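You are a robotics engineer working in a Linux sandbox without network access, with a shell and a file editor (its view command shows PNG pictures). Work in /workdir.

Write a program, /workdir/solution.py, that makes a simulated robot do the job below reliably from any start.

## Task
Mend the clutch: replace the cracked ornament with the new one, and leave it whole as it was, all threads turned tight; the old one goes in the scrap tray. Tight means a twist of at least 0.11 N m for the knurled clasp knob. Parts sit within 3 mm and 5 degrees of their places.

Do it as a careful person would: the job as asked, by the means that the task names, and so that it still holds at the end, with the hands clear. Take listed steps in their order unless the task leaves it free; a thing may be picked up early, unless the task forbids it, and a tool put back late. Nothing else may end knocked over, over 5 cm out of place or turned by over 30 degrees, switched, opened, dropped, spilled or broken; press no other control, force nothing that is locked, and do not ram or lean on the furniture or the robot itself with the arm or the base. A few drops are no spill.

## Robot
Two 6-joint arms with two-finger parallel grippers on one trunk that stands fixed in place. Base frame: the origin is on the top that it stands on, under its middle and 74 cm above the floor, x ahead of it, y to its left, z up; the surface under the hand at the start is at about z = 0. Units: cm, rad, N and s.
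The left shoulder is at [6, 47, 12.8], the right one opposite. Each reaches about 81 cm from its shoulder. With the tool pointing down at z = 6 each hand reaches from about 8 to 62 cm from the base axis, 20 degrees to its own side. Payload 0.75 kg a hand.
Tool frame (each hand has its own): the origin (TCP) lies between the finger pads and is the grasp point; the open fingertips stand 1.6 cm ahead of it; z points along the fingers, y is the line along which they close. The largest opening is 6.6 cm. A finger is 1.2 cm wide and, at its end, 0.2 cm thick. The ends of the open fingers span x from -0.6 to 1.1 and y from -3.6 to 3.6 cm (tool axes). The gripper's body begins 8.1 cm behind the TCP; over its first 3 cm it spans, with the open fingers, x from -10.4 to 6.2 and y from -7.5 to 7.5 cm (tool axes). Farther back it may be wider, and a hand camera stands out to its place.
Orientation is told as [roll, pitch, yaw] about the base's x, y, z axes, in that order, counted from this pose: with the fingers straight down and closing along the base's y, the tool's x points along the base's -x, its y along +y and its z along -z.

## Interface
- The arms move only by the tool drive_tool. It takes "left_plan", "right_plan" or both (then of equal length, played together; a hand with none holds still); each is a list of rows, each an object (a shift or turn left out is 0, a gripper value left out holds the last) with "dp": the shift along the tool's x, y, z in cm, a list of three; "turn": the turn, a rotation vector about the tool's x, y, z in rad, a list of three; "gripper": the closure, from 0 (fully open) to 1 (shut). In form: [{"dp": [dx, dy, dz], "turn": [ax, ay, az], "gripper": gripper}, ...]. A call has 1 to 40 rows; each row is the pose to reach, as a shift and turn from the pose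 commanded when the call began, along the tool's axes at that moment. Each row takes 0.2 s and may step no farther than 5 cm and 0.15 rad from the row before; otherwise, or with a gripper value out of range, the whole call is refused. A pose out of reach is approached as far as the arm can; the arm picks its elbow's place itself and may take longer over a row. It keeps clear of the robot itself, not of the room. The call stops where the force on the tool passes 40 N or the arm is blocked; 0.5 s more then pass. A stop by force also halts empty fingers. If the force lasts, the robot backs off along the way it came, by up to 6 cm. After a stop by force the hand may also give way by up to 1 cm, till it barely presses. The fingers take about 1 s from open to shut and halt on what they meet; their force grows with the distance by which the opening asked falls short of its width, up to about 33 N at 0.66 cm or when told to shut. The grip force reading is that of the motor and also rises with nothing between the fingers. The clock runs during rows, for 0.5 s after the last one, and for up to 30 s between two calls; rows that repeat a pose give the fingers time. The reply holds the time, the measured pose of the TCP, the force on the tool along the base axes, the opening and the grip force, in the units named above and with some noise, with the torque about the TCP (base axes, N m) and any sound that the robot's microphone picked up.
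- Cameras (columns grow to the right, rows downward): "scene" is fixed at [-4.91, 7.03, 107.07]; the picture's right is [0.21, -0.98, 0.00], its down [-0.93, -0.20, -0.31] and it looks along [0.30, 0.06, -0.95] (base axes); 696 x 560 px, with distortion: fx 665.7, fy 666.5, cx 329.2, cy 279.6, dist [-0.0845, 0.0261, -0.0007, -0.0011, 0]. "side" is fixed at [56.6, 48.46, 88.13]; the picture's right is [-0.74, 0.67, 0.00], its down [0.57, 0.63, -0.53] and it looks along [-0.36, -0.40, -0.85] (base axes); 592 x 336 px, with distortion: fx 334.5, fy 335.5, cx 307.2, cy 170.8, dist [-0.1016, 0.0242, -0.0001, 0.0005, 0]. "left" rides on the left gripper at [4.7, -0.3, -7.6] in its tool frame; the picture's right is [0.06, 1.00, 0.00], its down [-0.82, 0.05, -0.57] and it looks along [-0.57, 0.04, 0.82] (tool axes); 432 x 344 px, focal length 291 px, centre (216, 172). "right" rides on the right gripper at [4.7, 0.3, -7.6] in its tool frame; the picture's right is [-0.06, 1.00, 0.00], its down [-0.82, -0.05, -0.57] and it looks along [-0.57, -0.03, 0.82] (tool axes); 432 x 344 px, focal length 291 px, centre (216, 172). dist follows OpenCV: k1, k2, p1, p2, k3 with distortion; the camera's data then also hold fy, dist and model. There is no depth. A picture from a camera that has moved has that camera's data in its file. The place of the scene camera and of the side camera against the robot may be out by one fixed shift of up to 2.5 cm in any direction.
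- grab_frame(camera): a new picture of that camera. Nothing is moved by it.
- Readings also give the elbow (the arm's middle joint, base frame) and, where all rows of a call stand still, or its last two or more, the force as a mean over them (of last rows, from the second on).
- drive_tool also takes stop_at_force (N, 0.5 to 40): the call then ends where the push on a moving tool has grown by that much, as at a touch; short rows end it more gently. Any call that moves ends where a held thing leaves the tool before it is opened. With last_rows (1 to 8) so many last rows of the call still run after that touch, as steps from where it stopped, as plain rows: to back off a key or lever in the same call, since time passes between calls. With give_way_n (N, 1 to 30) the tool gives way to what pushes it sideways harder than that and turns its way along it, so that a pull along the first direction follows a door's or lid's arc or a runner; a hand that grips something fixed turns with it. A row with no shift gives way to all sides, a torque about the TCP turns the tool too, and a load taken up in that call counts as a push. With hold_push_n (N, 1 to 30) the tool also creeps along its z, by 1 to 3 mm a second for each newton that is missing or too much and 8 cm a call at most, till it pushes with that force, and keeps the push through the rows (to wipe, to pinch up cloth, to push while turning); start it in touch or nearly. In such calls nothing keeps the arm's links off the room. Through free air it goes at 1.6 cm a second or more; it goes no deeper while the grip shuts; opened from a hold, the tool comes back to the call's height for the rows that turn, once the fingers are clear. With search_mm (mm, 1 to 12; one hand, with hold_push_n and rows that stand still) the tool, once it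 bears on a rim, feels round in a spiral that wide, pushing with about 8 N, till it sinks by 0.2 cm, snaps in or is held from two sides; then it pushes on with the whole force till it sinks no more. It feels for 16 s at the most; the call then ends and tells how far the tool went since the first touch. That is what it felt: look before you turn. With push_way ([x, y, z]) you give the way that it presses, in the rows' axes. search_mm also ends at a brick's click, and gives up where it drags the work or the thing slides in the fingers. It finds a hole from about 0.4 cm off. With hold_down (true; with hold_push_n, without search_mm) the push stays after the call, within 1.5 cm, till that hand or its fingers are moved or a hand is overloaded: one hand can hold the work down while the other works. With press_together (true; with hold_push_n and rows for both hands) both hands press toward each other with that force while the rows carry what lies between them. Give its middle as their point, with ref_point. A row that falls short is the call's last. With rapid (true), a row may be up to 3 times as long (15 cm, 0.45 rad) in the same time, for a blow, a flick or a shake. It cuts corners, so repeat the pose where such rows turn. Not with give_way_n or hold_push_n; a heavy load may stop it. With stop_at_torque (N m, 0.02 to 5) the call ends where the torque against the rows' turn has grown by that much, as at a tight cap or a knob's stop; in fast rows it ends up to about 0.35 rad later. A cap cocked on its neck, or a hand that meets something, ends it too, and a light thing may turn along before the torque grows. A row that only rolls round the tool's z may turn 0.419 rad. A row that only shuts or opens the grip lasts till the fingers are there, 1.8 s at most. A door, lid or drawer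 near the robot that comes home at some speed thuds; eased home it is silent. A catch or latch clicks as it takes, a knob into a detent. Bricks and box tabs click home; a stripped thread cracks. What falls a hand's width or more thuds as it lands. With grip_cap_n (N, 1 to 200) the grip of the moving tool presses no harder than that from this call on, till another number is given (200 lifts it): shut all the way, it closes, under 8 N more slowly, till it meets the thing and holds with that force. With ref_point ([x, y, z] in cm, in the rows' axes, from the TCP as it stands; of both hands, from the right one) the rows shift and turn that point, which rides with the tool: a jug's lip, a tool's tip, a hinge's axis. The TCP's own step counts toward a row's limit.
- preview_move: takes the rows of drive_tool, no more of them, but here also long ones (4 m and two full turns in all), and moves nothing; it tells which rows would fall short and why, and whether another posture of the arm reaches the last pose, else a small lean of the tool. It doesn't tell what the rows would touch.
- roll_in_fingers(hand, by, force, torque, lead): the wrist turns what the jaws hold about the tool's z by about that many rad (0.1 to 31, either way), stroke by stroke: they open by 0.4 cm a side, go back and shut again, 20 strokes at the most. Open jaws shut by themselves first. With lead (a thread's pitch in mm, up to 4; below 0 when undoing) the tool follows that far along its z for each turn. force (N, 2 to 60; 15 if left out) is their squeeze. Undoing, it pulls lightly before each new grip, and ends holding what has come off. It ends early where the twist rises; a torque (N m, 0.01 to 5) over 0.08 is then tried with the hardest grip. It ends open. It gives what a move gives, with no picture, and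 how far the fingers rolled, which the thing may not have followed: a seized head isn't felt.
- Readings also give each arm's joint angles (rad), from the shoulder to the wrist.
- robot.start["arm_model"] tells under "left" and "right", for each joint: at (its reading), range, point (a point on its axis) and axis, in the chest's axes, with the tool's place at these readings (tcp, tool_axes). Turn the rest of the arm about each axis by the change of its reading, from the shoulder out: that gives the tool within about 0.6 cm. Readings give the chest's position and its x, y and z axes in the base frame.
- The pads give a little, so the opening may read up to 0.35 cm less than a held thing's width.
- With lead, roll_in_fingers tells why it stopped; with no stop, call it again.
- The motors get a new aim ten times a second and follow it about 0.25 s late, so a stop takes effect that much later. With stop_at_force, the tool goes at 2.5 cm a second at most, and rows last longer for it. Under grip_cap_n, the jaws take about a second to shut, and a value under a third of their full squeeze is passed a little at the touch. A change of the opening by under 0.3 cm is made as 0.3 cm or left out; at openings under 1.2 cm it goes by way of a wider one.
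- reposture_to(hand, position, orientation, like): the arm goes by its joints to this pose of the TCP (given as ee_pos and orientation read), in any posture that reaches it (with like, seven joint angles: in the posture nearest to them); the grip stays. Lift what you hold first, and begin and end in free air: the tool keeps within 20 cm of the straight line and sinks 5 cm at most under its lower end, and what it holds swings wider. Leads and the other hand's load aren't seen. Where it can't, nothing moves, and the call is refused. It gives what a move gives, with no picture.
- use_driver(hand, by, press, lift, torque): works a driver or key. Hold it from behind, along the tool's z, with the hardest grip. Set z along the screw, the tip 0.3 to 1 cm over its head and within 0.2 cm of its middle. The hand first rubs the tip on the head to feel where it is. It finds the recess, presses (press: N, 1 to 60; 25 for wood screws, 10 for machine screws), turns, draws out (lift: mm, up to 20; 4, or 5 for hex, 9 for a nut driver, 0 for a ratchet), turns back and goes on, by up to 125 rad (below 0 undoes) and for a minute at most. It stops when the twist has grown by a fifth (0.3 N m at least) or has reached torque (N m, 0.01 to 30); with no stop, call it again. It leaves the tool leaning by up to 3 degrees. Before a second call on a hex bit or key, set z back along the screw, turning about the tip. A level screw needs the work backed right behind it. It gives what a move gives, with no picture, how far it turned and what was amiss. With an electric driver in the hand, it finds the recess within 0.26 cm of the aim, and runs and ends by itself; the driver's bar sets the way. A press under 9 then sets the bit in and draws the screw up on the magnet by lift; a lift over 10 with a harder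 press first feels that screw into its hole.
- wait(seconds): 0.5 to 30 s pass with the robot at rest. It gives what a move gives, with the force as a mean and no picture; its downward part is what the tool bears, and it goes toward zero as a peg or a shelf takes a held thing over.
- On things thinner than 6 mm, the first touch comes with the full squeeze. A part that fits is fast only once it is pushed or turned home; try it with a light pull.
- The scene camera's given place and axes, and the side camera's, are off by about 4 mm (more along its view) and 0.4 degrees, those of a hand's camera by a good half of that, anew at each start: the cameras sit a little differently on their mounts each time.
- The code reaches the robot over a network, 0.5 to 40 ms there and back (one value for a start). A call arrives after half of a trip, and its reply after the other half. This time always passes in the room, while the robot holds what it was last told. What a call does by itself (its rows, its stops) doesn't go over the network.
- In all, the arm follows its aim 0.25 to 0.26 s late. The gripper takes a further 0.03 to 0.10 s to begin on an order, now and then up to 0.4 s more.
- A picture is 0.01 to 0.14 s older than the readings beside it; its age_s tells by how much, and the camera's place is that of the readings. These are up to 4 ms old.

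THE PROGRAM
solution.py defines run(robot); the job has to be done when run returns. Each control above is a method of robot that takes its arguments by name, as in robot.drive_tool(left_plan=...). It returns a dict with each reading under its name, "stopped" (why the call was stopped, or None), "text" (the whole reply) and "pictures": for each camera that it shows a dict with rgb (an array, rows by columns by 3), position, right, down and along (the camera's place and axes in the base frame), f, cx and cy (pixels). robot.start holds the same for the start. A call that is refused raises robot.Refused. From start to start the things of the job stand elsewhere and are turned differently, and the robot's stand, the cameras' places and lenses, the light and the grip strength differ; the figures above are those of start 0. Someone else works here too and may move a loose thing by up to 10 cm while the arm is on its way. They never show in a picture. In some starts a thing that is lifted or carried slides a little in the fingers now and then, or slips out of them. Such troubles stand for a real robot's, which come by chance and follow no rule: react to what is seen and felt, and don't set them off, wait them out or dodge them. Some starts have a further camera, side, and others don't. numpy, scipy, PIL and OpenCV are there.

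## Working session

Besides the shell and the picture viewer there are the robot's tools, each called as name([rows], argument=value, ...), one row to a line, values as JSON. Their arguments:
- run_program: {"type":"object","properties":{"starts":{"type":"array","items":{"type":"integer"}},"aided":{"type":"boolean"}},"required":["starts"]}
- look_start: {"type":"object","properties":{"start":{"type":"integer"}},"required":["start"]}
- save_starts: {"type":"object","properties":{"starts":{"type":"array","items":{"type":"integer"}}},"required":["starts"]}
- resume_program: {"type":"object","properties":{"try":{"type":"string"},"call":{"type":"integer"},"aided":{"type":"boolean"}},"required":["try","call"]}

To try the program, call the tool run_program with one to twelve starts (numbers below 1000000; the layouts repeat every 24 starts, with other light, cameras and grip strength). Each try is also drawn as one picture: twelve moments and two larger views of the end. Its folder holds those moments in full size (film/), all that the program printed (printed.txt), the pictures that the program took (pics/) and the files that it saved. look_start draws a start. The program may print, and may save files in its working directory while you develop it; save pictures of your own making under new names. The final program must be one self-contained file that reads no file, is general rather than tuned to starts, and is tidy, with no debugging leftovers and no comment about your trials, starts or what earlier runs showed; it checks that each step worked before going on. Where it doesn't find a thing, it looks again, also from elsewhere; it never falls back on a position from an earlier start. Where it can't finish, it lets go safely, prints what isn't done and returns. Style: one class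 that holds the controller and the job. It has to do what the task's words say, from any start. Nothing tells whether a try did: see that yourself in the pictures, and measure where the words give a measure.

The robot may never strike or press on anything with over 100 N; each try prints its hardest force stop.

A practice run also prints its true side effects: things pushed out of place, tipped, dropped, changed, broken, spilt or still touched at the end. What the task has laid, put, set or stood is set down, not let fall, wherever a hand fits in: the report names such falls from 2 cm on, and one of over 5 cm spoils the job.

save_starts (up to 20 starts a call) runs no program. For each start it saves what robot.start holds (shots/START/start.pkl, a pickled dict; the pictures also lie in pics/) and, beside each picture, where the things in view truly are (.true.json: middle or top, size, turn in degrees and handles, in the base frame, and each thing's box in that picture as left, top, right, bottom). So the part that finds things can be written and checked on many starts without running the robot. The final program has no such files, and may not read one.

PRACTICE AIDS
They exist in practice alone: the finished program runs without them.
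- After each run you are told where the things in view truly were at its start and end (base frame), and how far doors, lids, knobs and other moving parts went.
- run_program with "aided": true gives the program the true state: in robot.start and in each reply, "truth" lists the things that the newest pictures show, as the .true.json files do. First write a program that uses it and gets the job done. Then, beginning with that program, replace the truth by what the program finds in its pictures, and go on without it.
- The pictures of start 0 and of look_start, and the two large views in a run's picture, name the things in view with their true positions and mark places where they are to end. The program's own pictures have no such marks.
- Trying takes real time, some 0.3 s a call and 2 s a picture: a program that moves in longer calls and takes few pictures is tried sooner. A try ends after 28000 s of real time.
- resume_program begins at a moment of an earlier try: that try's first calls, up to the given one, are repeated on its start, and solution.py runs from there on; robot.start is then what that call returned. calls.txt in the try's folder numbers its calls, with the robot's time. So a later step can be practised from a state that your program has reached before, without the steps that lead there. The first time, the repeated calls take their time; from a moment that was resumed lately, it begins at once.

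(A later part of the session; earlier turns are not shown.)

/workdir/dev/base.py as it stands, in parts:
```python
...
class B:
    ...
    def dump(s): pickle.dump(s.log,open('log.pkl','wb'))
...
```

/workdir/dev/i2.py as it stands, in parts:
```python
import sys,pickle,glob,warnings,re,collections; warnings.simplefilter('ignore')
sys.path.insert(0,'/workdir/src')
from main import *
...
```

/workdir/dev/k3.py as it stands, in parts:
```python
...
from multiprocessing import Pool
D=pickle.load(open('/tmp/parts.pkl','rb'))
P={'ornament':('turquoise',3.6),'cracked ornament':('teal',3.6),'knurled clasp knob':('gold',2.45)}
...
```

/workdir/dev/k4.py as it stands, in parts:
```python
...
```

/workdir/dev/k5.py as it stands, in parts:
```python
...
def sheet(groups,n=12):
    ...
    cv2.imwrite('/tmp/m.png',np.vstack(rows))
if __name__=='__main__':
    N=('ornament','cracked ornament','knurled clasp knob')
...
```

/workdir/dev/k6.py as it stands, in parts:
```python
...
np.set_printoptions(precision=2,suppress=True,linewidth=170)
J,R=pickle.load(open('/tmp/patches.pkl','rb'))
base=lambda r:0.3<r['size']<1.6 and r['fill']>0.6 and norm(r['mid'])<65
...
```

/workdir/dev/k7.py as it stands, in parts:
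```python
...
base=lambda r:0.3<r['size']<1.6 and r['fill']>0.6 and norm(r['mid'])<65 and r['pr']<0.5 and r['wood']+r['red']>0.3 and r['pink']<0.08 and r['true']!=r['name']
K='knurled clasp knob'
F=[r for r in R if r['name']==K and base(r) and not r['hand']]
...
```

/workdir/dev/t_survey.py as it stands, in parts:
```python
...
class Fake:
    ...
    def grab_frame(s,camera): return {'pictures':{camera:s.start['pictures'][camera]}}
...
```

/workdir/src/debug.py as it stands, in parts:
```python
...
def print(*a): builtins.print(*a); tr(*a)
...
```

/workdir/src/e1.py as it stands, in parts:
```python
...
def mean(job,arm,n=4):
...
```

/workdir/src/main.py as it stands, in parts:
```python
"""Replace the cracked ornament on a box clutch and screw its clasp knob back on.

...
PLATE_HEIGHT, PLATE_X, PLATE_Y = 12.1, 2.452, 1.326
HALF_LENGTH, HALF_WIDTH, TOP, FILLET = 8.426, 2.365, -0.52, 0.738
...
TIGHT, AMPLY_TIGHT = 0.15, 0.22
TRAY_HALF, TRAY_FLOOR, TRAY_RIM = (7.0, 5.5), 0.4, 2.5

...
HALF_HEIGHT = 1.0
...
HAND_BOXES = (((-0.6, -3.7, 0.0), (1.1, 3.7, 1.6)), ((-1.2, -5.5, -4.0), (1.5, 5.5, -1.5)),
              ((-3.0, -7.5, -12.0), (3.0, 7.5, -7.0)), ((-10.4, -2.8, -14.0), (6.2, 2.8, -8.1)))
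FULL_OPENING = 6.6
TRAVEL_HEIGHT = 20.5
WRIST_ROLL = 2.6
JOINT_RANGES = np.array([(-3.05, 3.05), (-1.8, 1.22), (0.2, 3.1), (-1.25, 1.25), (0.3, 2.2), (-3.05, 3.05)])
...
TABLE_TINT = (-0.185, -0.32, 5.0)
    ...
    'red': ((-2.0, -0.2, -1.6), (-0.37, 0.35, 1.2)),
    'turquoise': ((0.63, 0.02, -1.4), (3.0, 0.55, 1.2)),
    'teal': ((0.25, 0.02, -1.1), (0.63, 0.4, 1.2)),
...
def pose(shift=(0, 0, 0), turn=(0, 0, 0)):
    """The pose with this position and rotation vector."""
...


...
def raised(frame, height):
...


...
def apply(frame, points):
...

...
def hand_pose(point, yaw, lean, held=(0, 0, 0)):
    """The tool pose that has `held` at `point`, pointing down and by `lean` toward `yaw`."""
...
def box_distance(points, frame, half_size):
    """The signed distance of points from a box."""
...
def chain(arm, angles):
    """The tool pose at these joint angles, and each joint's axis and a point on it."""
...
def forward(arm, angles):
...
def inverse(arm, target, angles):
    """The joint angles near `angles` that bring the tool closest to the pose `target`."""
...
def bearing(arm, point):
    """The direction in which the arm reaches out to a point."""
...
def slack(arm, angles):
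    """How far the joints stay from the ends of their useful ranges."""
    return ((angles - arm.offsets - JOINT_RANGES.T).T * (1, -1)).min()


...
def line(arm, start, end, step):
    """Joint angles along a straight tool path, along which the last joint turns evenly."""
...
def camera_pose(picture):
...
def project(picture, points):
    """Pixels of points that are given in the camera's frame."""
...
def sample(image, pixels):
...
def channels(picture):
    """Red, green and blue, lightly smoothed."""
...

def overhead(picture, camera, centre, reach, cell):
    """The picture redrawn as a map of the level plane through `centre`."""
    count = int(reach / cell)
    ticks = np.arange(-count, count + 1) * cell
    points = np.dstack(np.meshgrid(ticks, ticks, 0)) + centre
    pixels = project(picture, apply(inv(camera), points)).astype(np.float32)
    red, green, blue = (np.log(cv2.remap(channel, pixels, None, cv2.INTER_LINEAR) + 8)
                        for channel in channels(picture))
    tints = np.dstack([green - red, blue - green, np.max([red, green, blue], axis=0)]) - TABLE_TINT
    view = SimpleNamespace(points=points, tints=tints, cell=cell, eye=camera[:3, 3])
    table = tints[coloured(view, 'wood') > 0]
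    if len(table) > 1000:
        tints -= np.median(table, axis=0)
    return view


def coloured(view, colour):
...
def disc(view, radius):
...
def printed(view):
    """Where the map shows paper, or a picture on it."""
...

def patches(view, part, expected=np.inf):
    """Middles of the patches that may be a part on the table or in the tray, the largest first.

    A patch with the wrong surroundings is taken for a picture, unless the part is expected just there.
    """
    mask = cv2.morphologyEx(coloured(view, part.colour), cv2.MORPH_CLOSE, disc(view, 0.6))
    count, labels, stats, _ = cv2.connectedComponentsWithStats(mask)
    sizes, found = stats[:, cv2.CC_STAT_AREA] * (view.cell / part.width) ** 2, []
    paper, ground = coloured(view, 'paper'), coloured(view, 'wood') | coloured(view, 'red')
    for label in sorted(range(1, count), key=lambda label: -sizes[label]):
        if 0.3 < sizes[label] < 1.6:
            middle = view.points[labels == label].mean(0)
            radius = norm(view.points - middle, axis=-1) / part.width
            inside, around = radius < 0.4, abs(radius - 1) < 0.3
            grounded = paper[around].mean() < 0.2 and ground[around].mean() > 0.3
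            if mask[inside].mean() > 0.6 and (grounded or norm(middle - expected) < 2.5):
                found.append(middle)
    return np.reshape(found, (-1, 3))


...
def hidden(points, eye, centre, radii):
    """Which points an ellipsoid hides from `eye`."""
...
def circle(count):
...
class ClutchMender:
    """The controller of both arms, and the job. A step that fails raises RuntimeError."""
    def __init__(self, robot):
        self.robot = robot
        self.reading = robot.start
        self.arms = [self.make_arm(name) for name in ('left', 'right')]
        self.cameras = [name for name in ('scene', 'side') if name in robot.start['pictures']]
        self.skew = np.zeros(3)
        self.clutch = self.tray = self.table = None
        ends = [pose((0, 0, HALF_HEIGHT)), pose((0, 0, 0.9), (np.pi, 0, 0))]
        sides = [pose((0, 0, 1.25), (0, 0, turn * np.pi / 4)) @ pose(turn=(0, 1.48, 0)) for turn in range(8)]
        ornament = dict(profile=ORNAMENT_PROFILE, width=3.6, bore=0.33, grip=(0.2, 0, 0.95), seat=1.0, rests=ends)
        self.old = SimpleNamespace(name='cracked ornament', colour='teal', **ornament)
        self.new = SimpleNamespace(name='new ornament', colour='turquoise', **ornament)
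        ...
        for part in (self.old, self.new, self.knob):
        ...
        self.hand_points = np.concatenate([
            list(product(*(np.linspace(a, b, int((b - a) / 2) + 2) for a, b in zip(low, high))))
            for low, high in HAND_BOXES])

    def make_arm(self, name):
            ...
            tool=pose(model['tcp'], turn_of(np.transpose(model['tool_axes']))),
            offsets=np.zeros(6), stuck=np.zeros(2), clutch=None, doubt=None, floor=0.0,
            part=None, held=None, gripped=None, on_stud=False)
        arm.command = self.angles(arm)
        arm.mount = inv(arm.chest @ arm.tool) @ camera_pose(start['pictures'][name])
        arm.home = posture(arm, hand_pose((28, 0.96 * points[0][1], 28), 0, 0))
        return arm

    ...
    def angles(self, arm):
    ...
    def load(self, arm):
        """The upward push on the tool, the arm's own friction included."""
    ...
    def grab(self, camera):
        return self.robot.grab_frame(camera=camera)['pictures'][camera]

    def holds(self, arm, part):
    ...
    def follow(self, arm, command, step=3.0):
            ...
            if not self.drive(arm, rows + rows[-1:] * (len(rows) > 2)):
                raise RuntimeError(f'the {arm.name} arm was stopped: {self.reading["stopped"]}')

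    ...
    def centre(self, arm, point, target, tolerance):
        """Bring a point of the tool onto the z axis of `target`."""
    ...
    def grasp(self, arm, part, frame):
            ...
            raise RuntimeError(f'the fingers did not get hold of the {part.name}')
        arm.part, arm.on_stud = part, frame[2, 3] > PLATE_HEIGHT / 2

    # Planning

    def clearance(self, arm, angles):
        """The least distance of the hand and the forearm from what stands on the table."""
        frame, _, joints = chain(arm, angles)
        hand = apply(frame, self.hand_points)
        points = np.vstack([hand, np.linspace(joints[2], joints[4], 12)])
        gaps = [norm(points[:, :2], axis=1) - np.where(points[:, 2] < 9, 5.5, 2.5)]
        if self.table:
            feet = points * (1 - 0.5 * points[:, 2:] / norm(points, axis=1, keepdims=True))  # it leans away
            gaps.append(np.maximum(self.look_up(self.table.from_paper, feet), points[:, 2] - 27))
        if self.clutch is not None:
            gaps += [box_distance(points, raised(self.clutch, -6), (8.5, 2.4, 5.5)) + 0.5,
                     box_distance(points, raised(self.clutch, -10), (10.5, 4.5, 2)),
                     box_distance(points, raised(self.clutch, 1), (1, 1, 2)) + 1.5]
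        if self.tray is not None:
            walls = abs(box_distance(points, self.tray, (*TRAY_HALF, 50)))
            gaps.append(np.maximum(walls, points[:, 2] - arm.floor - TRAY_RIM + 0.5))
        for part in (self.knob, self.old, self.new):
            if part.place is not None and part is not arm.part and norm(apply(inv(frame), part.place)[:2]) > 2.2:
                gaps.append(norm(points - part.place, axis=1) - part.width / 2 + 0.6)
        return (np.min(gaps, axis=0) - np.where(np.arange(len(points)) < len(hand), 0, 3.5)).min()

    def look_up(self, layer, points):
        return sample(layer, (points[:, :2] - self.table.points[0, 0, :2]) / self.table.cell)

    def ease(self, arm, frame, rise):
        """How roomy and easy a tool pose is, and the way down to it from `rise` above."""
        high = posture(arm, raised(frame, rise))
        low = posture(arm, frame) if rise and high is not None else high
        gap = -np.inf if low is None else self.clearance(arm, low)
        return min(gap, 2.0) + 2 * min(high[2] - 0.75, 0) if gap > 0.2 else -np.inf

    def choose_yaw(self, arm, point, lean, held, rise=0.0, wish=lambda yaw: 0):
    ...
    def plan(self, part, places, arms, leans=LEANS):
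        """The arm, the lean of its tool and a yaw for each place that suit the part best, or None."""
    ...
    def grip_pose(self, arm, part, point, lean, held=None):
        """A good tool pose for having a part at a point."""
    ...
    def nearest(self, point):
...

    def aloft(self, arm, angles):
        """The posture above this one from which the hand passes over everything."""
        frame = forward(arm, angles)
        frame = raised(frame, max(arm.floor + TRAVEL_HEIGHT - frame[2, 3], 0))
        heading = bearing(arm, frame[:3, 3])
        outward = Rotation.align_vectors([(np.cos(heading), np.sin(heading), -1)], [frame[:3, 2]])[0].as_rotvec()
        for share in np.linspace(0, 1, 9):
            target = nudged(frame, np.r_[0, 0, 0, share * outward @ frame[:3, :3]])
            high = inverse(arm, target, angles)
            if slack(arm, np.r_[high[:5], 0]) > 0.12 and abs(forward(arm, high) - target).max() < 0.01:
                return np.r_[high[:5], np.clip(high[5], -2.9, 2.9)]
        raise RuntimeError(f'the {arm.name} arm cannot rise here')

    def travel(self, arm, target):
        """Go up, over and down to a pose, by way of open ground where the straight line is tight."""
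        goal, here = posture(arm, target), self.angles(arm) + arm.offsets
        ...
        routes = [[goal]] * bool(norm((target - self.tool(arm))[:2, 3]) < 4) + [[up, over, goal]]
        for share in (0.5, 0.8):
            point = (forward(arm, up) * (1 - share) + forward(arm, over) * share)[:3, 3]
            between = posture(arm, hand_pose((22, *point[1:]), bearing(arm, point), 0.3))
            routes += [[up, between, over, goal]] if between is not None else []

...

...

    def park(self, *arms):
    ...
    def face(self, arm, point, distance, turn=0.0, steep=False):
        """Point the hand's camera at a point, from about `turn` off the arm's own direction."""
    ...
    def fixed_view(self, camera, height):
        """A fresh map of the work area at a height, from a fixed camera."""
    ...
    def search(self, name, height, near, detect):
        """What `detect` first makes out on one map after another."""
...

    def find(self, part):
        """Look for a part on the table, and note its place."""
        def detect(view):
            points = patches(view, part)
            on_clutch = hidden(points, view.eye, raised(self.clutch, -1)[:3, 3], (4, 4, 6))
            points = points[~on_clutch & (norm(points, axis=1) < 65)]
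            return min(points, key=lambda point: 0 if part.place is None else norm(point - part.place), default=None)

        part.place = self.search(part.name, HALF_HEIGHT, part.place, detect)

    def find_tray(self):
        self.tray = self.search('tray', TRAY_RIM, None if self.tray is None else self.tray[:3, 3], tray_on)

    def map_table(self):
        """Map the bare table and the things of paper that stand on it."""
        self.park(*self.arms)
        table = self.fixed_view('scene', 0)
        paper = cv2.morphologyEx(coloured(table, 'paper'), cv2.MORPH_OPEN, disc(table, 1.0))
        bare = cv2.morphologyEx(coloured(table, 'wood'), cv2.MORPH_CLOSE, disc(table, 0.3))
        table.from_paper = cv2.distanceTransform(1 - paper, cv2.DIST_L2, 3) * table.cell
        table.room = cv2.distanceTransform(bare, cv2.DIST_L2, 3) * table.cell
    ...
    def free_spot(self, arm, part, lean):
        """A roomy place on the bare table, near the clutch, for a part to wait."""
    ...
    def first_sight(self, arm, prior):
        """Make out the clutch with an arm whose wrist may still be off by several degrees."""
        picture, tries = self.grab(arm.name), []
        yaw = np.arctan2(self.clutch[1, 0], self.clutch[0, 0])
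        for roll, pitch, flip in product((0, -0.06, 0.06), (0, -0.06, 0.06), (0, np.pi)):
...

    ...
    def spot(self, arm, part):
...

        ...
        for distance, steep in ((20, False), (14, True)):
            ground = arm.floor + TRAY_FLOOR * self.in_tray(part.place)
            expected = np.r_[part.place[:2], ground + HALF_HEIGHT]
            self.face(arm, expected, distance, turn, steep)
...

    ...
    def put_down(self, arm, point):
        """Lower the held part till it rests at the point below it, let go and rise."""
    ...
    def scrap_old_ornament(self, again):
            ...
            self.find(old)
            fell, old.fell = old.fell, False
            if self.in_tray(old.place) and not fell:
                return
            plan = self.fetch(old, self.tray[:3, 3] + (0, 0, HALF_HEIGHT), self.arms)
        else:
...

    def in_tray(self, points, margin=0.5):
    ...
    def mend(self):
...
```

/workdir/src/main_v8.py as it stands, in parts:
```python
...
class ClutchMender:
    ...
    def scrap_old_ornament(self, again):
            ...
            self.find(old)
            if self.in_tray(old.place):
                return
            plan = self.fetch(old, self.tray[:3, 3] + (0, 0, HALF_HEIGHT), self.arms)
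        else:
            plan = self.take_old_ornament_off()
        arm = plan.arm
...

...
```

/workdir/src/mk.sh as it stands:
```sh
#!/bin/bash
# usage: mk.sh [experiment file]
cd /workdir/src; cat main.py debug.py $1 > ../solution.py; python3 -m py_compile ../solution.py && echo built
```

```bash
cd /workdir; cat > /tmp/ed.py <<'E'
p='/workdir/src/main.py'; s=open(p).read()
def rep(a,b,n=1):
    global s
    assert s.count(a)==n,(s.count(a),a); s=s.replace(a,b)
rep('''TRAY_HALF, TRAY_FLOOR, TRAY_RIM''','''HOLDER_HALF = (10.5, 4.5)
TRAY_HALF, TRAY_FLOOR, TRAY_RIM''')
rep('''TRAVEL_HEIGHT = 20.5
''','''TRAVEL_HEIGHT, SIDE_ROOM = 20.5, 57.5
''')
rep('''    """How far the joints stay from the ends of their useful ranges."""
    return ((angles - arm.offsets - JOINT_RANGES.T).T * (1, -1)).min()
''','''    """How far the joints stay from the ends of their useful ranges, and the elbow from a wall at the side."""
    elbow = chain(arm, angles)[2][2]
    return min(((angles - arm.offsets - JOINT_RANGES.T).T * (1, -1)).min(), (SIDE_ROOM - abs(elbow[1])) / 15)
''')
rep('''def overhead(picture, camera, centre, reach, cell):''','''def colour_gains(picture, centre):
    """Factors for red, green and blue that give the table round `centre` its usual tint."""
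    points = np.concatenate([circle(90) * radius for radius in range(8, 24)]) + (*centre[:2], 0)
    pixels = project(picture, apply(inv(camera_pose(picture)), points))
    logs = np.log(np.column_stack([sample(channel, pixels) for channel in channels(picture)]) + 8)
    tints = np.diff(logs) - TABLE_TINT[:2]
    tints = tints[(abs(tints) < 0.35).all(1) & (logs.max(1) > 4)]
    green, blue = np.median(tints, axis=0) if len(tints) > 100 else (0, 0)
    return np.exp([green, 0, -blue])


def overhead(picture, camera, centre, reach, cell):''')
rep('''def patches(view, part, expected=np.inf):
    """Middles of the patches that may be a part on the table or in the tray, the largest first.

    A patch with the wrong surroundings is taken for a picture, unless the part is expected just there.
    """
    mask = cv2.morphologyEx(coloured(view, part.colour), cv2.MORPH_CLOSE, disc(view, 0.6))
    count, labels, stats, _ = cv2.connectedComponentsWithStats(mask)
    sizes, found = stats[:, cv2.CC_STAT_AREA] * (view.cell / part.width) ** 2, []
    paper, ground = coloured(view, 'paper'), coloured(view, 'wood') | coloured(view, 'red')
''','''def patches(view, part, expected=np.inf, grounds=('wood', 'red')):
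    """Middles of the patches that may be a part lying on a ground of these colours, the largest first.

    A patch with the wrong surroundings is taken for a picture, unless the part is expected just there.
    """
    mask = coloured(view, part.colour)
    if part.colour == 'teal':  # the new ornament has a pale fringe
        mask &= 1 - cv2.dilate(coloured(view, 'turquoise'), disc(view, 0.6))
    mask = cv2.morphologyEx(cv2.morphologyEx(mask, cv2.MORPH_CLOSE, disc(view, 0.6)), cv2.MORPH_OPEN, disc(view, 0.6))
    count, labels, stats, _ = cv2.connectedComponentsWithStats(mask)
    sizes, found = stats[:, cv2.CC_STAT_AREA] * (view.cell / part.width) ** 2, []
    paper, ground = printed(view), np.max([coloured(view, colour) for colour in grounds], axis=0)
''')
rep("paper[around].mean() < 0.2 and","paper[around].mean() < 0.5 and")
rep('''        self.skew = np.zeros(3)
''','''        self.gains = {name: colour_gains(robot.start['pictures'][name], (20, 0)) for name in self.cameras}
        self.skew = np.zeros(3)
''')
rep('''            list(product(*(np.linspace(a, b, int((b - a) / 2) + 2) for a, b in zip(low, high))))
            for low, high in HAND_BOXES])''','''            list(product(*(np.linspace(a, b, int((b - a) / spacing) + 2) for a, b in zip(low, high))))
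            for (low, high), spacing in zip(HAND_BOXES, ((2, 0.6, 2), 2, 2, 2))])''') if False else None
rep('''            list(product(*(np.linspace(a, b, int((b - a) / 2) + 2) for a, b in zip(low, high))))
            for low, high in HAND_BOXES])''','''            list(product(*(np.linspace(a, b, int((b - a) / spacing) + 2) for a, b in zip(low, high))))
            for (low, high), spacing in zip(HAND_BOXES, (0.6, 2, 2, 2))])''')
rep('''clutch=None, doubt=None, floor=0.0,
''','''clutch=None, doubt=None, floor=0.0, shunned=[],
''')
rep('''        return self.robot.grab_frame(camera=camera)['pictures'][camera]
''','''        """A fresh picture, rid of the camera's colour cast."""
        picture = self.robot.grab_frame(camera=camera)['pictures'][camera]
        return dict(picture, rgb=picture['rgb'] * self.gains.get(camera, 1))
''')
rep('''            arm.command = self.angles(arm)
            raise RuntimeError(f'the {arm.name} arm fell short')''','''            arm.command = self.angles(arm)
            arm.shunned.append(arm.command + arm.offsets)
            raise RuntimeError(f'the {arm.name} arm fell short')''')
rep('''                raise RuntimeError(f'the {arm.name} arm was stopped''','''                arm.shunned.append(arm.command + arm.offsets)
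                raise RuntimeError(f'the {arm.name} arm was stopped''')
rep('''        arm.part, arm.on_stud = part, frame[2, 3] > PLATE_HEIGHT / 2
''','''        arm.part, arm.on_stud, part.fell = part, norm((frame - arm.clutch)[:2, 3]) < 2, False
''')
a=s.index('    def clearance(self'); b=s.index('    def look_up(self')
s=s[:a]+'''    def clearance(self, arm, angles):
        """The least distance of the hand and the forearm from the robot and from what stands on the table.

        Postures in which the arm was once stopped count as tight.
        """
        frame, _, joints = chain(arm, angles)
        hand = apply(frame, self.hand_points)
        points = np.vstack([hand, np.linspace(joints[2], joints[4], 12)])
        gaps = [norm(points[:, :2], axis=1) - np.where(points[:, 2] < 9, 5.5, 2.5),
                np.maximum(norm(points[:, :2] - joints[0, :2], axis=1) - 10.5, points[:, 2] - 19),
                SIDE_ROOM + 3.5 - abs(points[:, 1])]
        things = [(part.place, part.width) for part in (self.knob, self.old, self.new)
                  if part.place is not None and part is not arm.part]
        if self.table:
            feet = points * (1 - 0.5 * points[:, 2:] / norm(points, axis=1, keepdims=True))  # it leans away
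            gaps.append(np.maximum(self.look_up(self.table.from_paper, feet), points[:, 2] - 27))
        clutch = self.clutch if arm.clutch is None else arm.clutch
        if clutch is not None:
            things.append((apply(clutch, (0, 0, 1.2)), 4.4))
            gaps += [box_distance(points, raised(clutch, -6), (8.5, 2.4, 5.5)) + 0.5,
                     box_distance(points, raised(clutch, -10), (*HOLDER_HALF, 2))]
        if self.tray is not None:
            walls = abs(box_distance(points, self.tray, (*TRAY_HALF, 50))) - 0.3
            gaps.append(np.maximum(walls, points[:, 2] - arm.floor - TRAY_RIM + 0.5))
        for place, width in things:
            if norm(apply(inv(frame), place)[:2]) > 2.2:
                gaps.append(norm(points - place, axis=1) - width / 2 + 0.6)
        gap = (np.min(gaps, axis=0) - np.where(np.arange(len(points)) < len(hand), 0, 3.5)).min()
        return min([gap] + [0.3 + 3 * abs(angles - shunned).max() for shunned in arm.shunned])

'''+s[b:]
a=s.index('    def aloft(self'); b=s.index('    def travel(self')
s=s[:a]+'''    def aloft(self, arm, angles):
        """The posture from which the hand passes over everything: above this one, or leant or shifted outward."""
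        frame = forward(arm, angles)
        frame = raised(frame, max(arm.floor + TRAVEL_HEIGHT - frame[2, 3], 0))
        heading = bearing(arm, frame[:3, 3])
        outward = np.array([np.cos(heading), np.sin(heading), 0])
        lean = Rotation.align_vectors([outward - (0, 0, 1)], [frame[:3, 2]])[0].as_rotvec() @ frame[:3, :3]
        for share in np.linspace(0, 1, 9):
            for target in (frame @ pose(turn=share * lean), pose(12 * share * outward) @ frame):
                high = inverse(arm, target, angles)
                if slack(arm, np.r_[high[:5], 0]) > 0.12 and abs(forward(arm, high) - target).max() < 0.01:
                    return np.r_[high[:5], np.clip(high[5], -2.9, 2.9)]
        raise RuntimeError(f'the {arm.name} arm cannot rise here')

'''+s[b:]
a=s.index('    def find(self'); b=s.index('    def find_tray(self')
s=s[:a]+'''    def find(self, part):
        """Look for a part on the table, or on the clutch if it has fallen, and note its place."""
        def detect(view):
            points = patches(view, part)
            on_stud = hidden(points, view.eye, raised(self.clutch, -1)[:3, 3], (4, 4, 6))
            on_holder = box_distance(points, self.clutch, (*HOLDER_HALF, 50)) < -0.3
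            points = points[~on_stud & ~on_holder & (norm(points, axis=1) < 65)]
            return min(points, key=lambda point: 0 if part.place is None else norm(point - part.place), default=None)

        if part.fell:
            self.park(*self.arms)
            view = self.fixed_view('scene', PLATE_HEIGHT + TOP + HALF_HEIGHT)
            for point in patches(view, part, grounds=('pink', 'wood')):
                x, y, _ = abs(apply(inv(self.clutch), point))
                if PLATE_X + 0.5 < x < HALF_LENGTH and y < HALF_WIDTH:
                    part.place = point
                    return
        part.place = self.search(part.name, HALF_HEIGHT, part.place, detect)

'''+s[b:]
rep('''        picture, tries = self.grab(arm.name), []
''','''        self.gains[arm.name] = self.gains.get(arm.name, 1) * colour_gains(self.grab(arm.name), self.clutch[:3, 3])
        picture, tries = self.grab(arm.name), []
''')
rep('''            ground = arm.floor + TRAY_FLOOR * self.in_tray(part.place)
''','''            on_clutch = part.place[2] > PLATE_HEIGHT / 2
            ground = arm.floor + (PLATE_HEIGHT + TOP if on_clutch else TRAY_FLOOR * self.in_tray(part.place))
''')
rep('''            fell, old.fell = old.fell, False
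            if self.in_tray(old.place) and not fell:
                return
''','''            if self.in_tray(old.place):
                if not old.fell:
                    return
                old.fell = False  # one try at setting it down properly
''')
open(p,'w').write(s)
E
python3 /tmp/ed.py && awk 'length>120' src/main.py; python3 -m pyflakes src/main.py 2>/dev/null
cat > dev/k8.py <<'E'
"""old and new detector on the dataset"""
import sys,pickle,warnings,collections; warnings.simplefilter('ignore')
sys.path.insert(0,'/workdir/src')
import main as N, main_v9 as O
from main import *
from multiprocessing import Pool
D=pickle.load(open('/tmp/parts.pkl','rb')); J,_=pickle.load(open('/tmp/patches.pkl','rb'))
P={'ornament':('turquoise',3.6),'cracked ornament':('teal',3.6),'knurled clasp knob':('gold',2.45)}
G={}
for e in D:
    if (e['run'],e['cam']) not in G:
        job=pickle.load(open(f"/workdir/runs/{e['run']}/job.pkl",'rb')); G[e['run']]=job['clutch']
        G[e['run'],e['cam']]=colour_gains(e['p'],(20,0) if e['cam'] in('scene','side') else job['clutch'][:3,3])
def work(j):
    e=D[j]; hand=e['cam'] in ('left','right'); C=e['C']; rows=[]
    for M,p in ((O,e['p']),(N,dict(e['p'],rgb=e['p']['rgb']*G[e['run'],e['cam']]))):
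        if hand:
            c=C[:3,3]+C[:3,2]*(1-C[2,3])/min(C[2,2],-0.3); view=M.overhead(p,C,(*c[:2],1+e['off'][2]),26,0.15)
        else: view=M.overhead(p,C,(25,0,1),48,0.15)
        for name,(colour,width) in P.items():
            part=SimpleNamespace(colour=colour,width=width); pts=M.patches(view,part); cl=G[e['run']]
            pts=pts[~hidden(pts,view.eye,raised(cl,-1)[:3,3],(4,4,6))&(norm(pts,axis=1)<65)]
            if M is N: pts=pts[box_distance(pts,cl,(10.5,4.5,50))>-0.3]
            for mid in pts: rows.append(dict(j=j,new=M is N,name=name,hand=hand,mid=mid,size=0,ok=name in e['T'] and norm((e['T'][name]-mid)[:2])<2.5))
            if M is N and e['cam']=='scene':
                for mid in patches(overhead(p,C,(25,0,12.6),48,0.15),part,grounds=('pink','wood')):
                    x,y,_=abs(apply(inv(cl),mid))
                    if PLATE_X+0.5<x<HALF_LENGTH and y<HALF_WIDTH: rows.append(dict(j=j,new='top',name=name,hand=hand,mid=mid,size=0,ok=False))
    return rows
if __name__=='__main__':
    print(np.round(sorted(norm(np.log(v)) for k,v in G.items() if len(k)==2),2)[::-1][:20])
    with Pool(2) as p: R=sum(p.map(work,J,20),[])
    pickle.dump((J,R),open('/tmp/p8.pkl','wb'))
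    for k,v in sorted(collections.Counter((r['name'],r['hand'],bool(r['ok']),str(r['new'])) for r in R).items()): print(k,v)
E
time python3 dev/k8.py
```

```text
[0.31 0.31 0.23 0.14 0.14 0.13 0.13 0.13 0.12 0.12 0.12 0.11 0.11 0.11
 0.1  0.1  0.1  0.09 0.09 0.09]
('cracked ornament', False, False, 'False') 21
('cracked ornament', False, False, 'True') 6
('cracked ornament', False, False, 'top') 16
('cracked ornament', False, True, 'False') 82
('cracked ornament', False, True, 'True') 102
('cracked ornament', True, False, 'False') 72
('cracked ornament', True, False, 'True') 16
('cracked ornament', True, True, 'False') 107
('cracked ornament', True, True, 'True') 128
('knurled clasp knob', False, False, 'False') 2
('knurled clasp knob', False, True, 'False') 134
('knurled clasp knob', False, True, 'True') 134
('knurled clasp knob', True, False, 'False') 16
('knurled clasp knob', True, False, 'True') 1
('knurled clasp knob', True, True, 'False') 240
('knurled clasp knob', True, True, 'True') 229
('ornament', False, True, 'False') 286
('ornament', False, True, 'True') 286
('ornament', True, True, 'False') 276
('ornament', True, True, 'True') 275
real	6m34.213s
user	12m12.583s
sys	0m12.829s
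```

```bash
cd /workdir; cat > dev/k9.py <<'E'
import os; os.chdir('/workdir/dev')
exec(open('k5.py').read().split("if __name__")[0])
J,R=pickle.load(open('/tmp/p8.pkl','rb'))
ok=lambda new:{(r['j'],r['name']) for r in R if r['new'] is new and r['ok']}
lost=ok(False)-ok(True)
L=[r for r in R if r['new'] is False and r['ok'] and (r['j'],r['name']) in lost]
print(collections.Counter((D[r['j']]['run'],D[r['j']]['cam'],r['name']) for r in L))
print(collections.Counter((D[r['j']]['run'],r['name']) for r in R if r['new']=='top'))
sheet([[r for r in L if r['name'][0]=='k'],[r for r in L if r['name'][0]!='k'],[r for r in R if r['new'] is True and not r['ok']],[r for r in R if r['new']=='top']])
E
python3 dev/k9.py
```

```text
Counter({('028_start59', 'left', 'knurled clasp knob'): 6, ('034_start102', 'right', 'knurled clasp knob'): 3, ('034_start95', 'scene', 'cracked ornament'): 2, ('029_start57', 'scene', 'cracked ornament'): 1, ('029_start63', 'scene', 'cracked ornament'): 1, ('029_start65', 'right', 'knurled clasp knob'): 1, ('029_start65', 'scene', 'cracked ornament'): 1, ('029_start67', 'scene', 'cracked ornament'): 1, ('031_start89', 'left', 'cracked ornament'): 1, ('031_start92', 'scene', 'cracked ornament'): 1, ('031_start94', 'right', 'knurled clasp knob'): 1, ('033_start95', 'right', 'knurled clasp knob'): 1, ('034_start95', 'right', 'cracked ornament'): 1, ('034_start97', 'right', 'ornament'): 1, ('034_start99', 'left', 'knurled clasp knob'): 1})
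Counter({('034_start98', 'cracked ornament'): 16})
```

View /tmp/m.png

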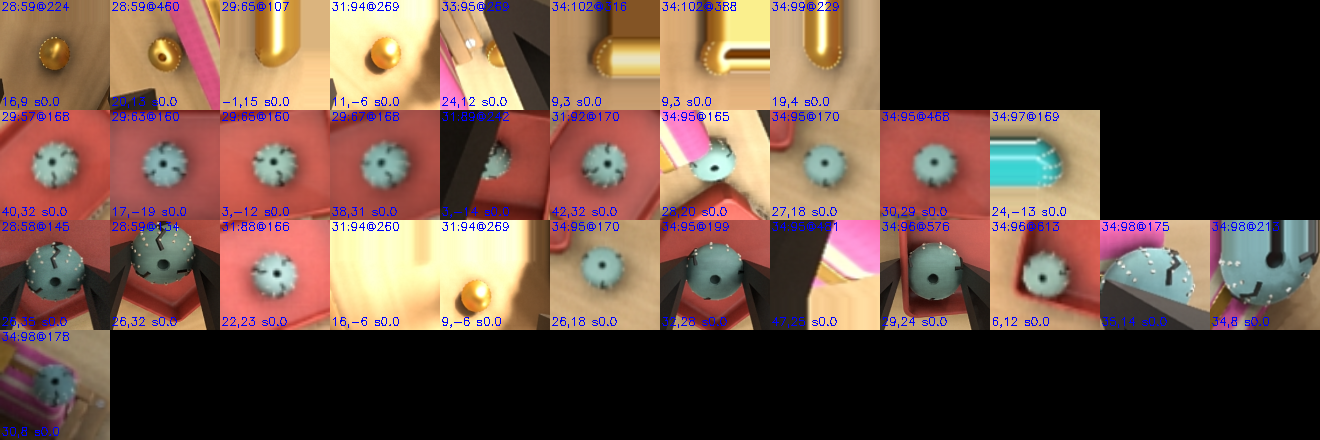

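```bash
cd /workdir; cat > /tmp/ed.py <<'E'
p='/workdir/src/main.py'; s=open(p).read()
def rep(a,b,n=1):
    global s
    assert s.count(a)==n,(s.count(a),a); s=s.replace(a,b)
rep('''    mask = cv2.morphologyEx(cv2.morphologyEx(mask, cv2.MORPH_CLOSE, disc(view, 0.6)), cv2.MORPH_OPEN, disc(view, 0.6))
''','''    mask = cv2.morphologyEx(mask, cv2.MORPH_CLOSE, disc(view, 0.6))
    if part.colour == 'gold' and view.points[0, 0, 2] > PLATE_HEIGHT / 2:  # the clutch has a thin gold trim
        mask = cv2.morphologyEx(mask, cv2.MORPH_OPEN, disc(view, 0.6))
''')
rep('''    logs = np.log(np.column_stack([sample(channel, pixels) for channel in channels(picture)]) + 8)
    tints = np.diff(logs) - TABLE_TINT[:2]
    tints = tints[(abs(tints) < 0.35).all(1) & (logs.max(1) > 4)]
''','''    colours = np.column_stack([sample(channel, pixels) for channel in channels(picture)])
    tints = np.diff(np.log(colours + 8)) - TABLE_TINT[:2]
    tints = tints[(abs(tints) < 0.35).all(1) & (colours.max(1) > 50) & (colours.max(1) < 245)]
''')
rep('''        self.gains[arm.name] = self.gains.get(arm.name, 1) * colour_gains(self.grab(arm.name), self.clutch[:3, 3])
''','''        self.gains.pop(arm.name, None)
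        self.gains[arm.name] = colour_gains(self.grab(arm.name), self.clutch[:3, 3])
''')
open(p,'w').write(s)
E
python3 /tmp/ed.py; cat > dev/w2.py <<'E'
import sys,glob,re,pickle,warnings; warnings.simplefilter('ignore')
sys.path.insert(0,'/workdir/src')
from main import *
np.set_printoptions(precision=2,suppress=True,linewidth=170)
out=[]
for d in sorted(glob.glob('/workdir/runs/02[6-9]_*')+glob.glob('/workdir/runs/03[134]_*')):
    try: L=[e for e in pickle.load(open(d+'/log.pkl','rb')) if e[0]!='state']; job=pickle.load(open(d+'/job.pkl','rb'))
    except FileNotFoundError: continue
    for cam in ('scene','side','left','right'):
        if cam in('scene','side'): p=L[0][2]['pictures'].get(cam); c=(20,0)
        else:
            ps=[r['pictures'][cam] for n,k,r in L if n=='grab_frame' and k['camera']==cam]; p=ps[1] if len(ps)>1 else None; c=job['clutch'][:3,3]
        if p is not None: out.append((d[-12:],cam,np.log(colour_gains(p,c))[::2]))
out.sort(key=lambda o:-norm(o[2]))
for o in out[:14]: print(o)
print(len(out),np.std([o[2] for o in out],0), sum(norm(o[2])==0 for o in out))
E
python3 dev/w2.py; sed -i 's/R=sum(p.map(work,J,20),\[\])/R=sum(p.map(work,[j for j in J if D[j]["run"][4:] in ("start59","start94","start102","start57","start95","start44","start100")],20),[])/' dev/k8.py; python3 dev/k8.py; python3 dev/k9.py
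```

```text
('034_start102', 'left', array([-0.23,  0.13]))
('/027_start44', 'scene', array([-0.2 ,  0.12]))
('/028_start44', 'scene', array([-0.2 ,  0.12]))
('/029_start69', 'scene', array([ 0.06, -0.13]))
('/028_start60', 'right', array([-0.11,  0.08]))
('/031_start83', 'scene', array([ 0.1 , -0.08]))
('/034_start98', 'scene', array([ 0.07, -0.1 ]))
('/029_start63', 'left', array([ 0.06, -0.1 ]))
('/031_start94', 'right', array([-0.07,  0.08]))
('/027_start46', 'left', array([-0.05,  0.1 ]))
('/031_start86', 'right', array([ 0.09, -0.04]))
('/029_start63', 'side', array([ 0.06, -0.08]))
('/031_start88', 'side', array([ 0.04, -0.09]))
('/027_start47', 'side', array([-0.1, -0. ]))
215 [0.04 0.04] 0
[0.31 0.31 0.23 0.15 0.14 0.13 0.13 0.13 0.13 0.12 0.12 0.11 0.11 0.11
 0.11 0.1  0.1  0.1  0.09 0.09]
('cracked ornament', False, True, 'False') 42
('cracked ornament', False, True, 'True') 42
('cracked ornament', True, False, 'False') 15
('cracked ornament', True, False, 'True') 2
('cracked ornament', True, True, 'False') 53
('cracked ornament', True, True, 'True') 53
('knurled clasp knob', False, False, 'False') 2
('knurled clasp knob', False, True, 'False') 46
('knurled clasp knob', False, True, 'True') 46
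('knurled clasp knob', True, False, 'False') 3
('knurled clasp knob', True, False, 'True') 1
('knurled clasp knob', True, True, 'False') 62
('knurled clasp knob', True, True, 'True') 58
('ornament', False, True, 'False') 69
('ornament', False, True, 'True') 69
('ornament', True, True, 'False') 54
('ornament', True, True, 'True') 54
Counter({('028_start59', 'left', 'knurled clasp knob'): 5, ('031_start94', 'right', 'knurled clasp knob'): 1})
Counter()
```

View /tmp/m.png

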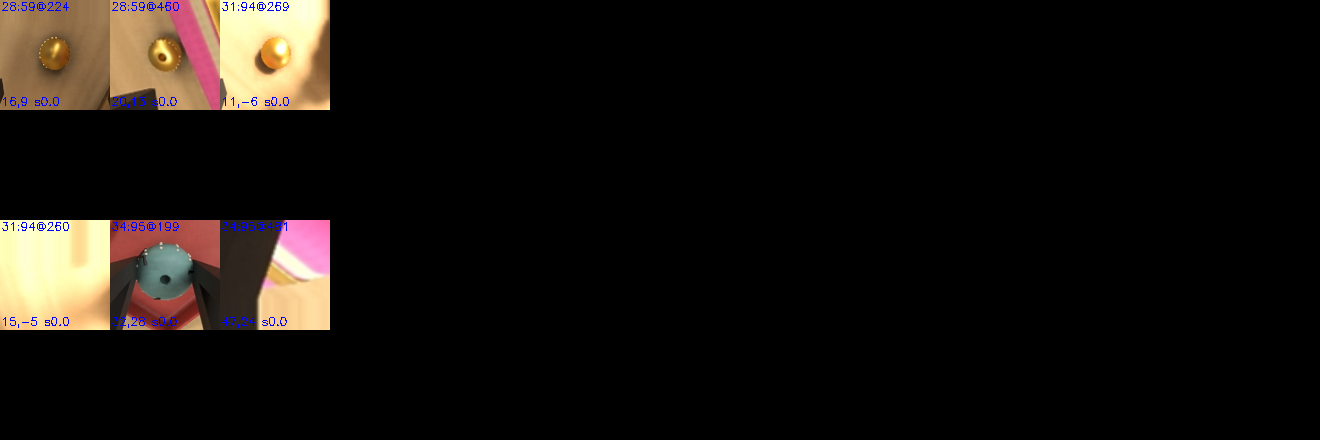

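```bash
cd /workdir; cat > /tmp/x.py <<'E'
exec(open('/workdir/dev/k8.py').read().split("def work")[0])
np.set_printoptions(precision=2,suppress=True,linewidth=170)
ims=[]
for e in D:
    if (e['run'],e['i']) in (('028_start59',224),('028_start59',460),('031_start94',269)):
        C=e['C']; k=e['T']['knurled clasp knob']; g=G[e['run'],e['cam']]; print(e['run'],g,k,apply(inv(G[e['run']]),k))
        for gain in (1,g):
            v=overhead(dict(e['p'],rgb=e['p']['rgb']*gain),C,k,14,0.08); print(patches(v,SimpleNamespace(colour='gold',width=2.45)))
            im=np.dstack([coloured(v,'paper')*255,coloured(v,'wood')*120,coloured(v,'gold')*255]).astype(np.uint8); ims.append(cv2.resize(im,(300,300)))
        ims.append(cv2.resize(e['p']['rgb'][...,::-1],(300,300)))
cv2.imwrite('/tmp/m.png',np.vstack([np.hstack(ims[i:i+3]) for i in range(0,len(ims),3)]))
E
python3 /tmp/x.py
```

```text
028_start59 [0.82 1.   1.27] [16.17  8.47  1.24] [  0.75 -10.92 -11.16]
[[16.16  8.79  1.24]]
[]
028_start59 [0.82 1.   1.27] [19.77 12.97  1.24] [ -3.87  -7.47 -11.14]
[[19.94 13.15  1.24]]
[]
031_start94 [0.95 1.   1.06] [11.24 -6.16  1.2 ] [  1.11 -13.58 -11.21]
[[11.4 -6.   1.2]]
[]
```

View /tmp/m.png

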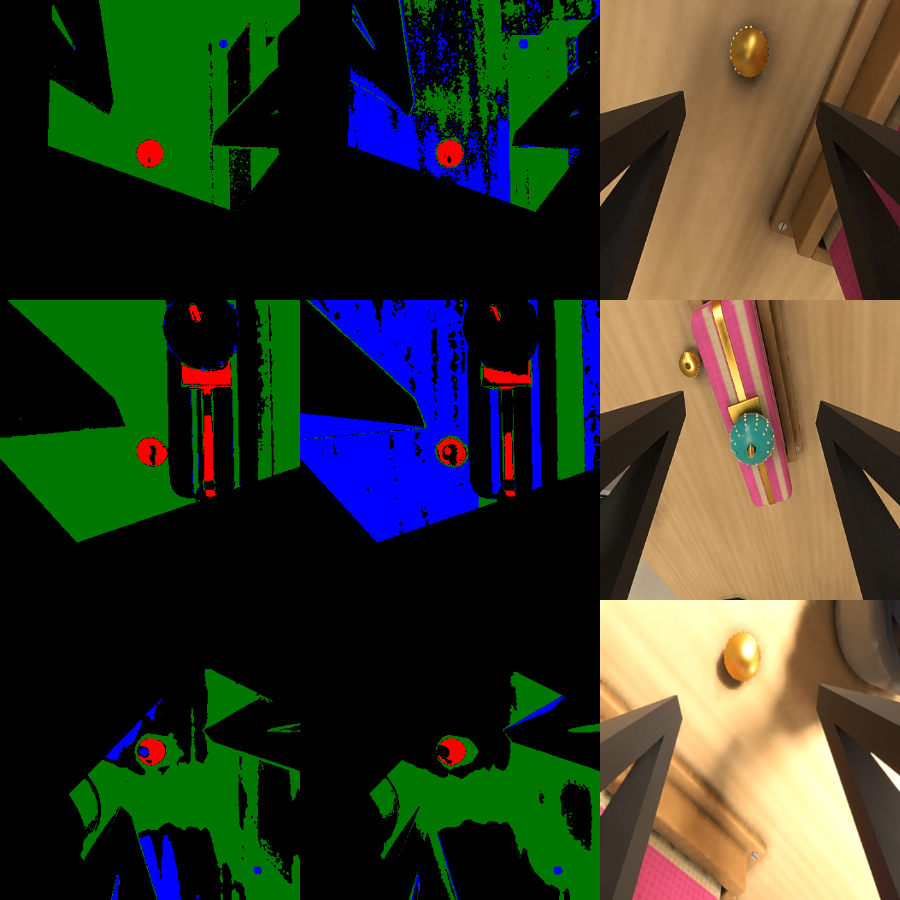

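```bash
cd /workdir; cat > /tmp/ed.py <<'E'
p='/workdir/src/main.py'; s=open(p).read()
def rep(a,b,n=1):
    global s
    assert s.count(a)==n,(s.count(a),a); s=s.replace(a,b)
rep('''    colours = np.column_stack(''','''    pixels = pixels[((pixels > 0) & (pixels < picture['rgb'].shape[1::-1])).all(1)]
    colours = np.column_stack(''')
open(p,'w').write(s)
E
python3 /tmp/ed.py; python3 dev/w2.py | (head -6; tail -1); cat > dev/f2.py <<'E'
"""dry run of the plans and looks of earlier tries with the current planner"""
import sys,pickle,glob,re,warnings,time; warnings.simplefilter('ignore')
sys.path.insert(0,'/workdir/src')
from main import *
from multiprocessing import Pool
np.set_printoptions(precision=1,suppress=True,linewidth=170)
def work(d):
    L=[e for e in pickle.load(open(d+'/log.pkl','rb')) if e[0]!='state']
    job=ClutchMender(SimpleNamespace(start=L[0][2])); old=pickle.load(open(d+'/job.pkl','rb'))
    job.clutch,job.tray,job.table=old['clutch'],old['tray'],old['table']
    new=np.array(next(t['centre'] for e in L for t in e[2].get('truth',[]) if t['name']=='ornament'))
    Q={a.name:job.angles(a) for a in job.arms}; job.angles=lambda a:Q[a.name]; worst=dict(elbow=0,gap=9)
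    def move(a,goal,step=3):
        for q in line(a,Q[a.name],goal,2):
            worst['elbow']=max(worst['elbow'],abs(chain(a,q)[2][2][1])); g=job.clearance(a,q)
            if g<worst['gap']: worst.update(gap=round(g,1),at=cur[0])
        Q[a.name]=goal
    job.move=move; bad=[]; cur=['']; info=[]
    def attempt(name,f):
        cur[0]=name
        try: return f()
        except (RuntimeError,AttributeError) as e: bad.append(f'{name}: {e}')
    arm=job.nearest(job.clutch[:3,3]); c=job.clutch[:3,3]; tray=job.tray[:3,3]+(0,0,1)
    for turn,dist in ((0,24),(1,19),(-1,19)): attempt('cal',lambda:job.face(arm,c,dist,turn))
    attempt('knob',lambda:job.travel(arm,job.grip_pose(arm,job.knob,c+(0,0,3),0)))
    attempt('free',lambda:job.travel(arm,raised(job.grip_pose(arm,job.knob,job.free_spot(arm,job.knob,0),0),3)))
    attempt('park',lambda:job.park(arm))
    p=job.plan(job.old,[c+(0,0,1),tray],job.arms); info.append(p and (p.arm.name,p.lean)); p=p or job.plan(job.old,[tray],job.arms)
    attempt('old',lambda:job.travel(p.arm,job.grip_pose(p.arm,job.old,c+(0,0,1),p.lean)))
    attempt('tray',lambda:job.travel(p.arm,raised(job.grip_pose(p.arm,job.old,tray,p.lean),3.5)))
    attempt('traylook',lambda:job.face(p.arm,tray,22)); attempt('park',lambda:job.park(p.arm))
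    job.new.place=new; p=job.plan(job.new,[new,c+(0,0,1)],job.arms); info.append(p and (p.arm.name,p.lean)); p=p or job.plan(job.new,[new],job.arms)
    attempt('spot',lambda:job.face(p.arm,new,20)); attempt('spot2',lambda:job.face(p.arm,new,14,0,True))
    attempt('new',lambda:job.travel(p.arm,raised(job.grip_pose(p.arm,job.new,new,p.lean),3)))
    attempt('stud',lambda:job.travel(p.arm,raised(job.grip_pose(p.arm,job.new,c+(0,0,1),p.lean),5))); attempt('park',lambda:job.park(p.arm))
    if len(sys.argv)>1:
        for pt in product((8,22,38),(-27,-9,9,27),[1]): attempt(f'look{pt[:2]}',lambda:job.face(job.nearest(np.array(pt)),np.array(pt),30))
    return f"{int(re.findall(r'(\d+)$',d)[0])%24:2} tray {tray[:2]} new {new[:2]} {info} elbow {worst['elbow']:.1f} gap {worst['gap']} {worst.get('at')} {bad}"
if __name__=='__main__':
    ds={int(re.findall(r'(\d+)$',d)[0])%24:d for d in sorted(glob.glob('/workdir/runs/02[5-9]_*')+glob.glob('/workdir/runs/031_*')) if glob.glob(d+'/job.pkl')}
    with Pool(2) as p:
        for r in p.imap(work,[ds[k] for k in sorted(ds)]): print(r,flush=True)
E
time python3 dev/f2.py all
```

```text
('034_start102', 'left', array([-0.23,  0.14]))
('/027_start44', 'scene', array([-0.2 ,  0.12]))
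('/028_start44', 'scene', array([-0.2 ,  0.12]))
('/029_start69', 'scene', array([ 0.06, -0.13]))
('/031_start83', 'scene', array([ 0.1 , -0.08]))
('/028_start60', 'right', array([-0.1 ,  0.08]))
 0 tray [29.6 29.1] new [36.8 -8.2] [('left', 0), ('left', 0.3)] elbow 55.5 gap 0.8 free []
 1 tray [21.4 25.6] new [ 25.2 -13.5] [('left', 0), ('right', 0)] elbow 55.5 gap 1.3 old []
 2 tray [29.4 32.7] new [40.6 -8. ] [('left', 0), ('right', 0)] elbow 55.5 gap 1.3 old []
 3 tray [22.9 28.3] new [38.7  0.3] [('left', 0), ('left', 0)] elbow 55.6 gap 1.3 old []
 4 tray [34.8 26.7] new [43.3 -4.9] [('left', 0), ('left', 0.3)] elbow 55.5 gap 1.3 old []
 5 tray [24.3 33.1] new [ 27.6 -13.5] [('left', 0), ('left', 0.3)] elbow 55.6 gap 1.3 old []
 6 tray [18.9 25.2] new [ 16.6 -20.5] [('left', 0), ('right', 0)] elbow 55.9 gap 1.3 old []
 7 tray [ 19.6 -12.8] new [27.1 11.7] [('left', 0.15), ('left', 0)] elbow 55.5 gap 1.2 old []
 8 tray [40.3 22.5] new [ 20.5 -18.1] [('left', 0.3), ('right', 0)] elbow 55.5 gap 1.1 old []
 9 tray [39.1 32.7] new [18.8 -4.8] [('left', 0), ('left', 0)] elbow 55.5 gap 1.3 old []
10 tray [24.7 35.6] new [43.3  0.7] [('left', 0), ('left', 0.15)] elbow 55.6 gap 1.3 old []
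11 tray [22.8 34.2] new [ 30.8 -15.4] [('left', 0), ('left', 0.45)] elbow 55.5 gap 1.3 old []
12 tray [21.8 21.4] new [ 15.7 -19. ] [('left', 0), ('right', 0)] elbow 55.5 gap 1.3 old []
13 tray [40.1 16.6] new [  6.4 -16.5] [('left', 0.45), ('right', 0)] elbow 55.5 gap 1.0 old []
14 tray [23.4 34.4] new [17.5 -3. ] [('left', 0), ('right', 0)] elbow 55.5 gap 1.3 old []
15 tray [ 17.9 -19. ] new [24.2 23.3] [('left', 0.45), ('left', 0)] elbow 55.6 gap 1.0 old []
16 tray [21.7 23.1] new [ 33.  -17.1] [('left', 0.15), ('right', 0)] elbow 55.5 gap 1.2 old []
17 tray [  2.7 -13.1] new [21.2  8.9] [('right', 0.3), ('left', 0)] elbow 57.6 gap -0.1 park []
18 tray [40.5 17. ] new [ 33.5 -11.4] [('left', 0), ('right', 0)] elbow 55.5 gap 1.3 old []
19 tray [37.  30.4] new [ 18.3 -28.3] [('left', 0.15), ('right', 0)] elbow 55.5 gap 1.2 old []
20 tray [41.5 32.1] new [ 27.2 -21.2] [('left', 0), ('right', 0.3)] elbow 55.5 gap 1.3 old []
21 tray [38.1 21.1] new [ 22.1 -19.7] [('left', 0), ('right', 0)] elbow 55.5 gap 1.3 old []
22 tray [31.8 27. ] new [35.2 -7.8] [('left', 0.3), ('right', 0)] elbow 58.3 gap -0.8 look(8, 27) []
23 tray [30.5 29.6] new [40.5 -1.1] [('left', 0), ('right', 0)] elbow 55.5 gap 1.3 old []
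real	2m29.741s
user	4m42.396s
sys	0m0.777s
```

```bash
cd /workdir; cat > /tmp/ed.py <<'E'
p='/workdir/src/main.py'; s=open(p).read()
def rep(a,b,n=1):
    global s
    assert s.count(a)==n,(s.count(a),a); s=s.replace(a,b)
rep('''        for share in (0.5, 0.8):
''','''        for x, share in product((22, 32), (0.5, 0.8)):
''')
rep("hand_pose((22, *point[1:]),","hand_pose((x, *point[1:]),")
open(p,'w').write(s)
E
python3 /tmp/ed.py; python3 dev/f2.py all | grep "^17\|^22\|^ 6\|^19"
cat > src/e7.py <<'E'


# practice only: leave each carried part on top of the clutch once, as if it had fallen there
import random
def experiment(job):
    rng = random.Random(int(abs(job.robot.start['pictures']['scene']['position'][0]) * 1000)); done = set()
    def leave(arm, lean):
        part = arm.part
        if part.name in done: return
        done.add(part.name)
        point = apply(arm.clutch, (rng.choice((-1, 1)) * rng.uniform(4.5, 6.8), rng.uniform(-0.5, 0.5), TOP + 1))
        hover(job, arm, point, lean); job.put_down(arm, point)
        print('   LEFT', part.name, (part.place - arm.clutch[:3, 3]).round(1))
        part.place, part.fell = part.place * (1, 1, 0), True
        raise RuntimeError('left on top')
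    hover, offer = ClutchMender.hover, ClutchMender.offer
    def h(self, arm, point, lean): leave(arm, lean); return hover(self, arm, point, lean)
    def o(self, arm, yaw, lean): leave(arm, lean); return offer(self, arm, yaw, lean)
    ClutchMender.hover, ClutchMender.offer = h, o
    job.mend()
E
src/mk.sh e7.py
```

```text
 6 tray [18.9 25.2] new [ 16.6 -20.5] [('left', 0), ('right', 0)] elbow 55.9 gap 1.3 old []
17 tray [  2.7 -13.1] new [21.2  8.9] [('right', 0.3), ('left', 0)] elbow 55.5 gap 1.1 old []
19 tray [37.  30.4] new [ 18.3 -28.3] [('left', 0.15), ('right', 0)] elbow 55.5 gap 1.2 old []
22 tray [31.8 27. ] new [35.2 -7.8] [('left', 0.3), ('right', 0)] elbow 57.3 gap 0.2 look(8, 27) []
built
```

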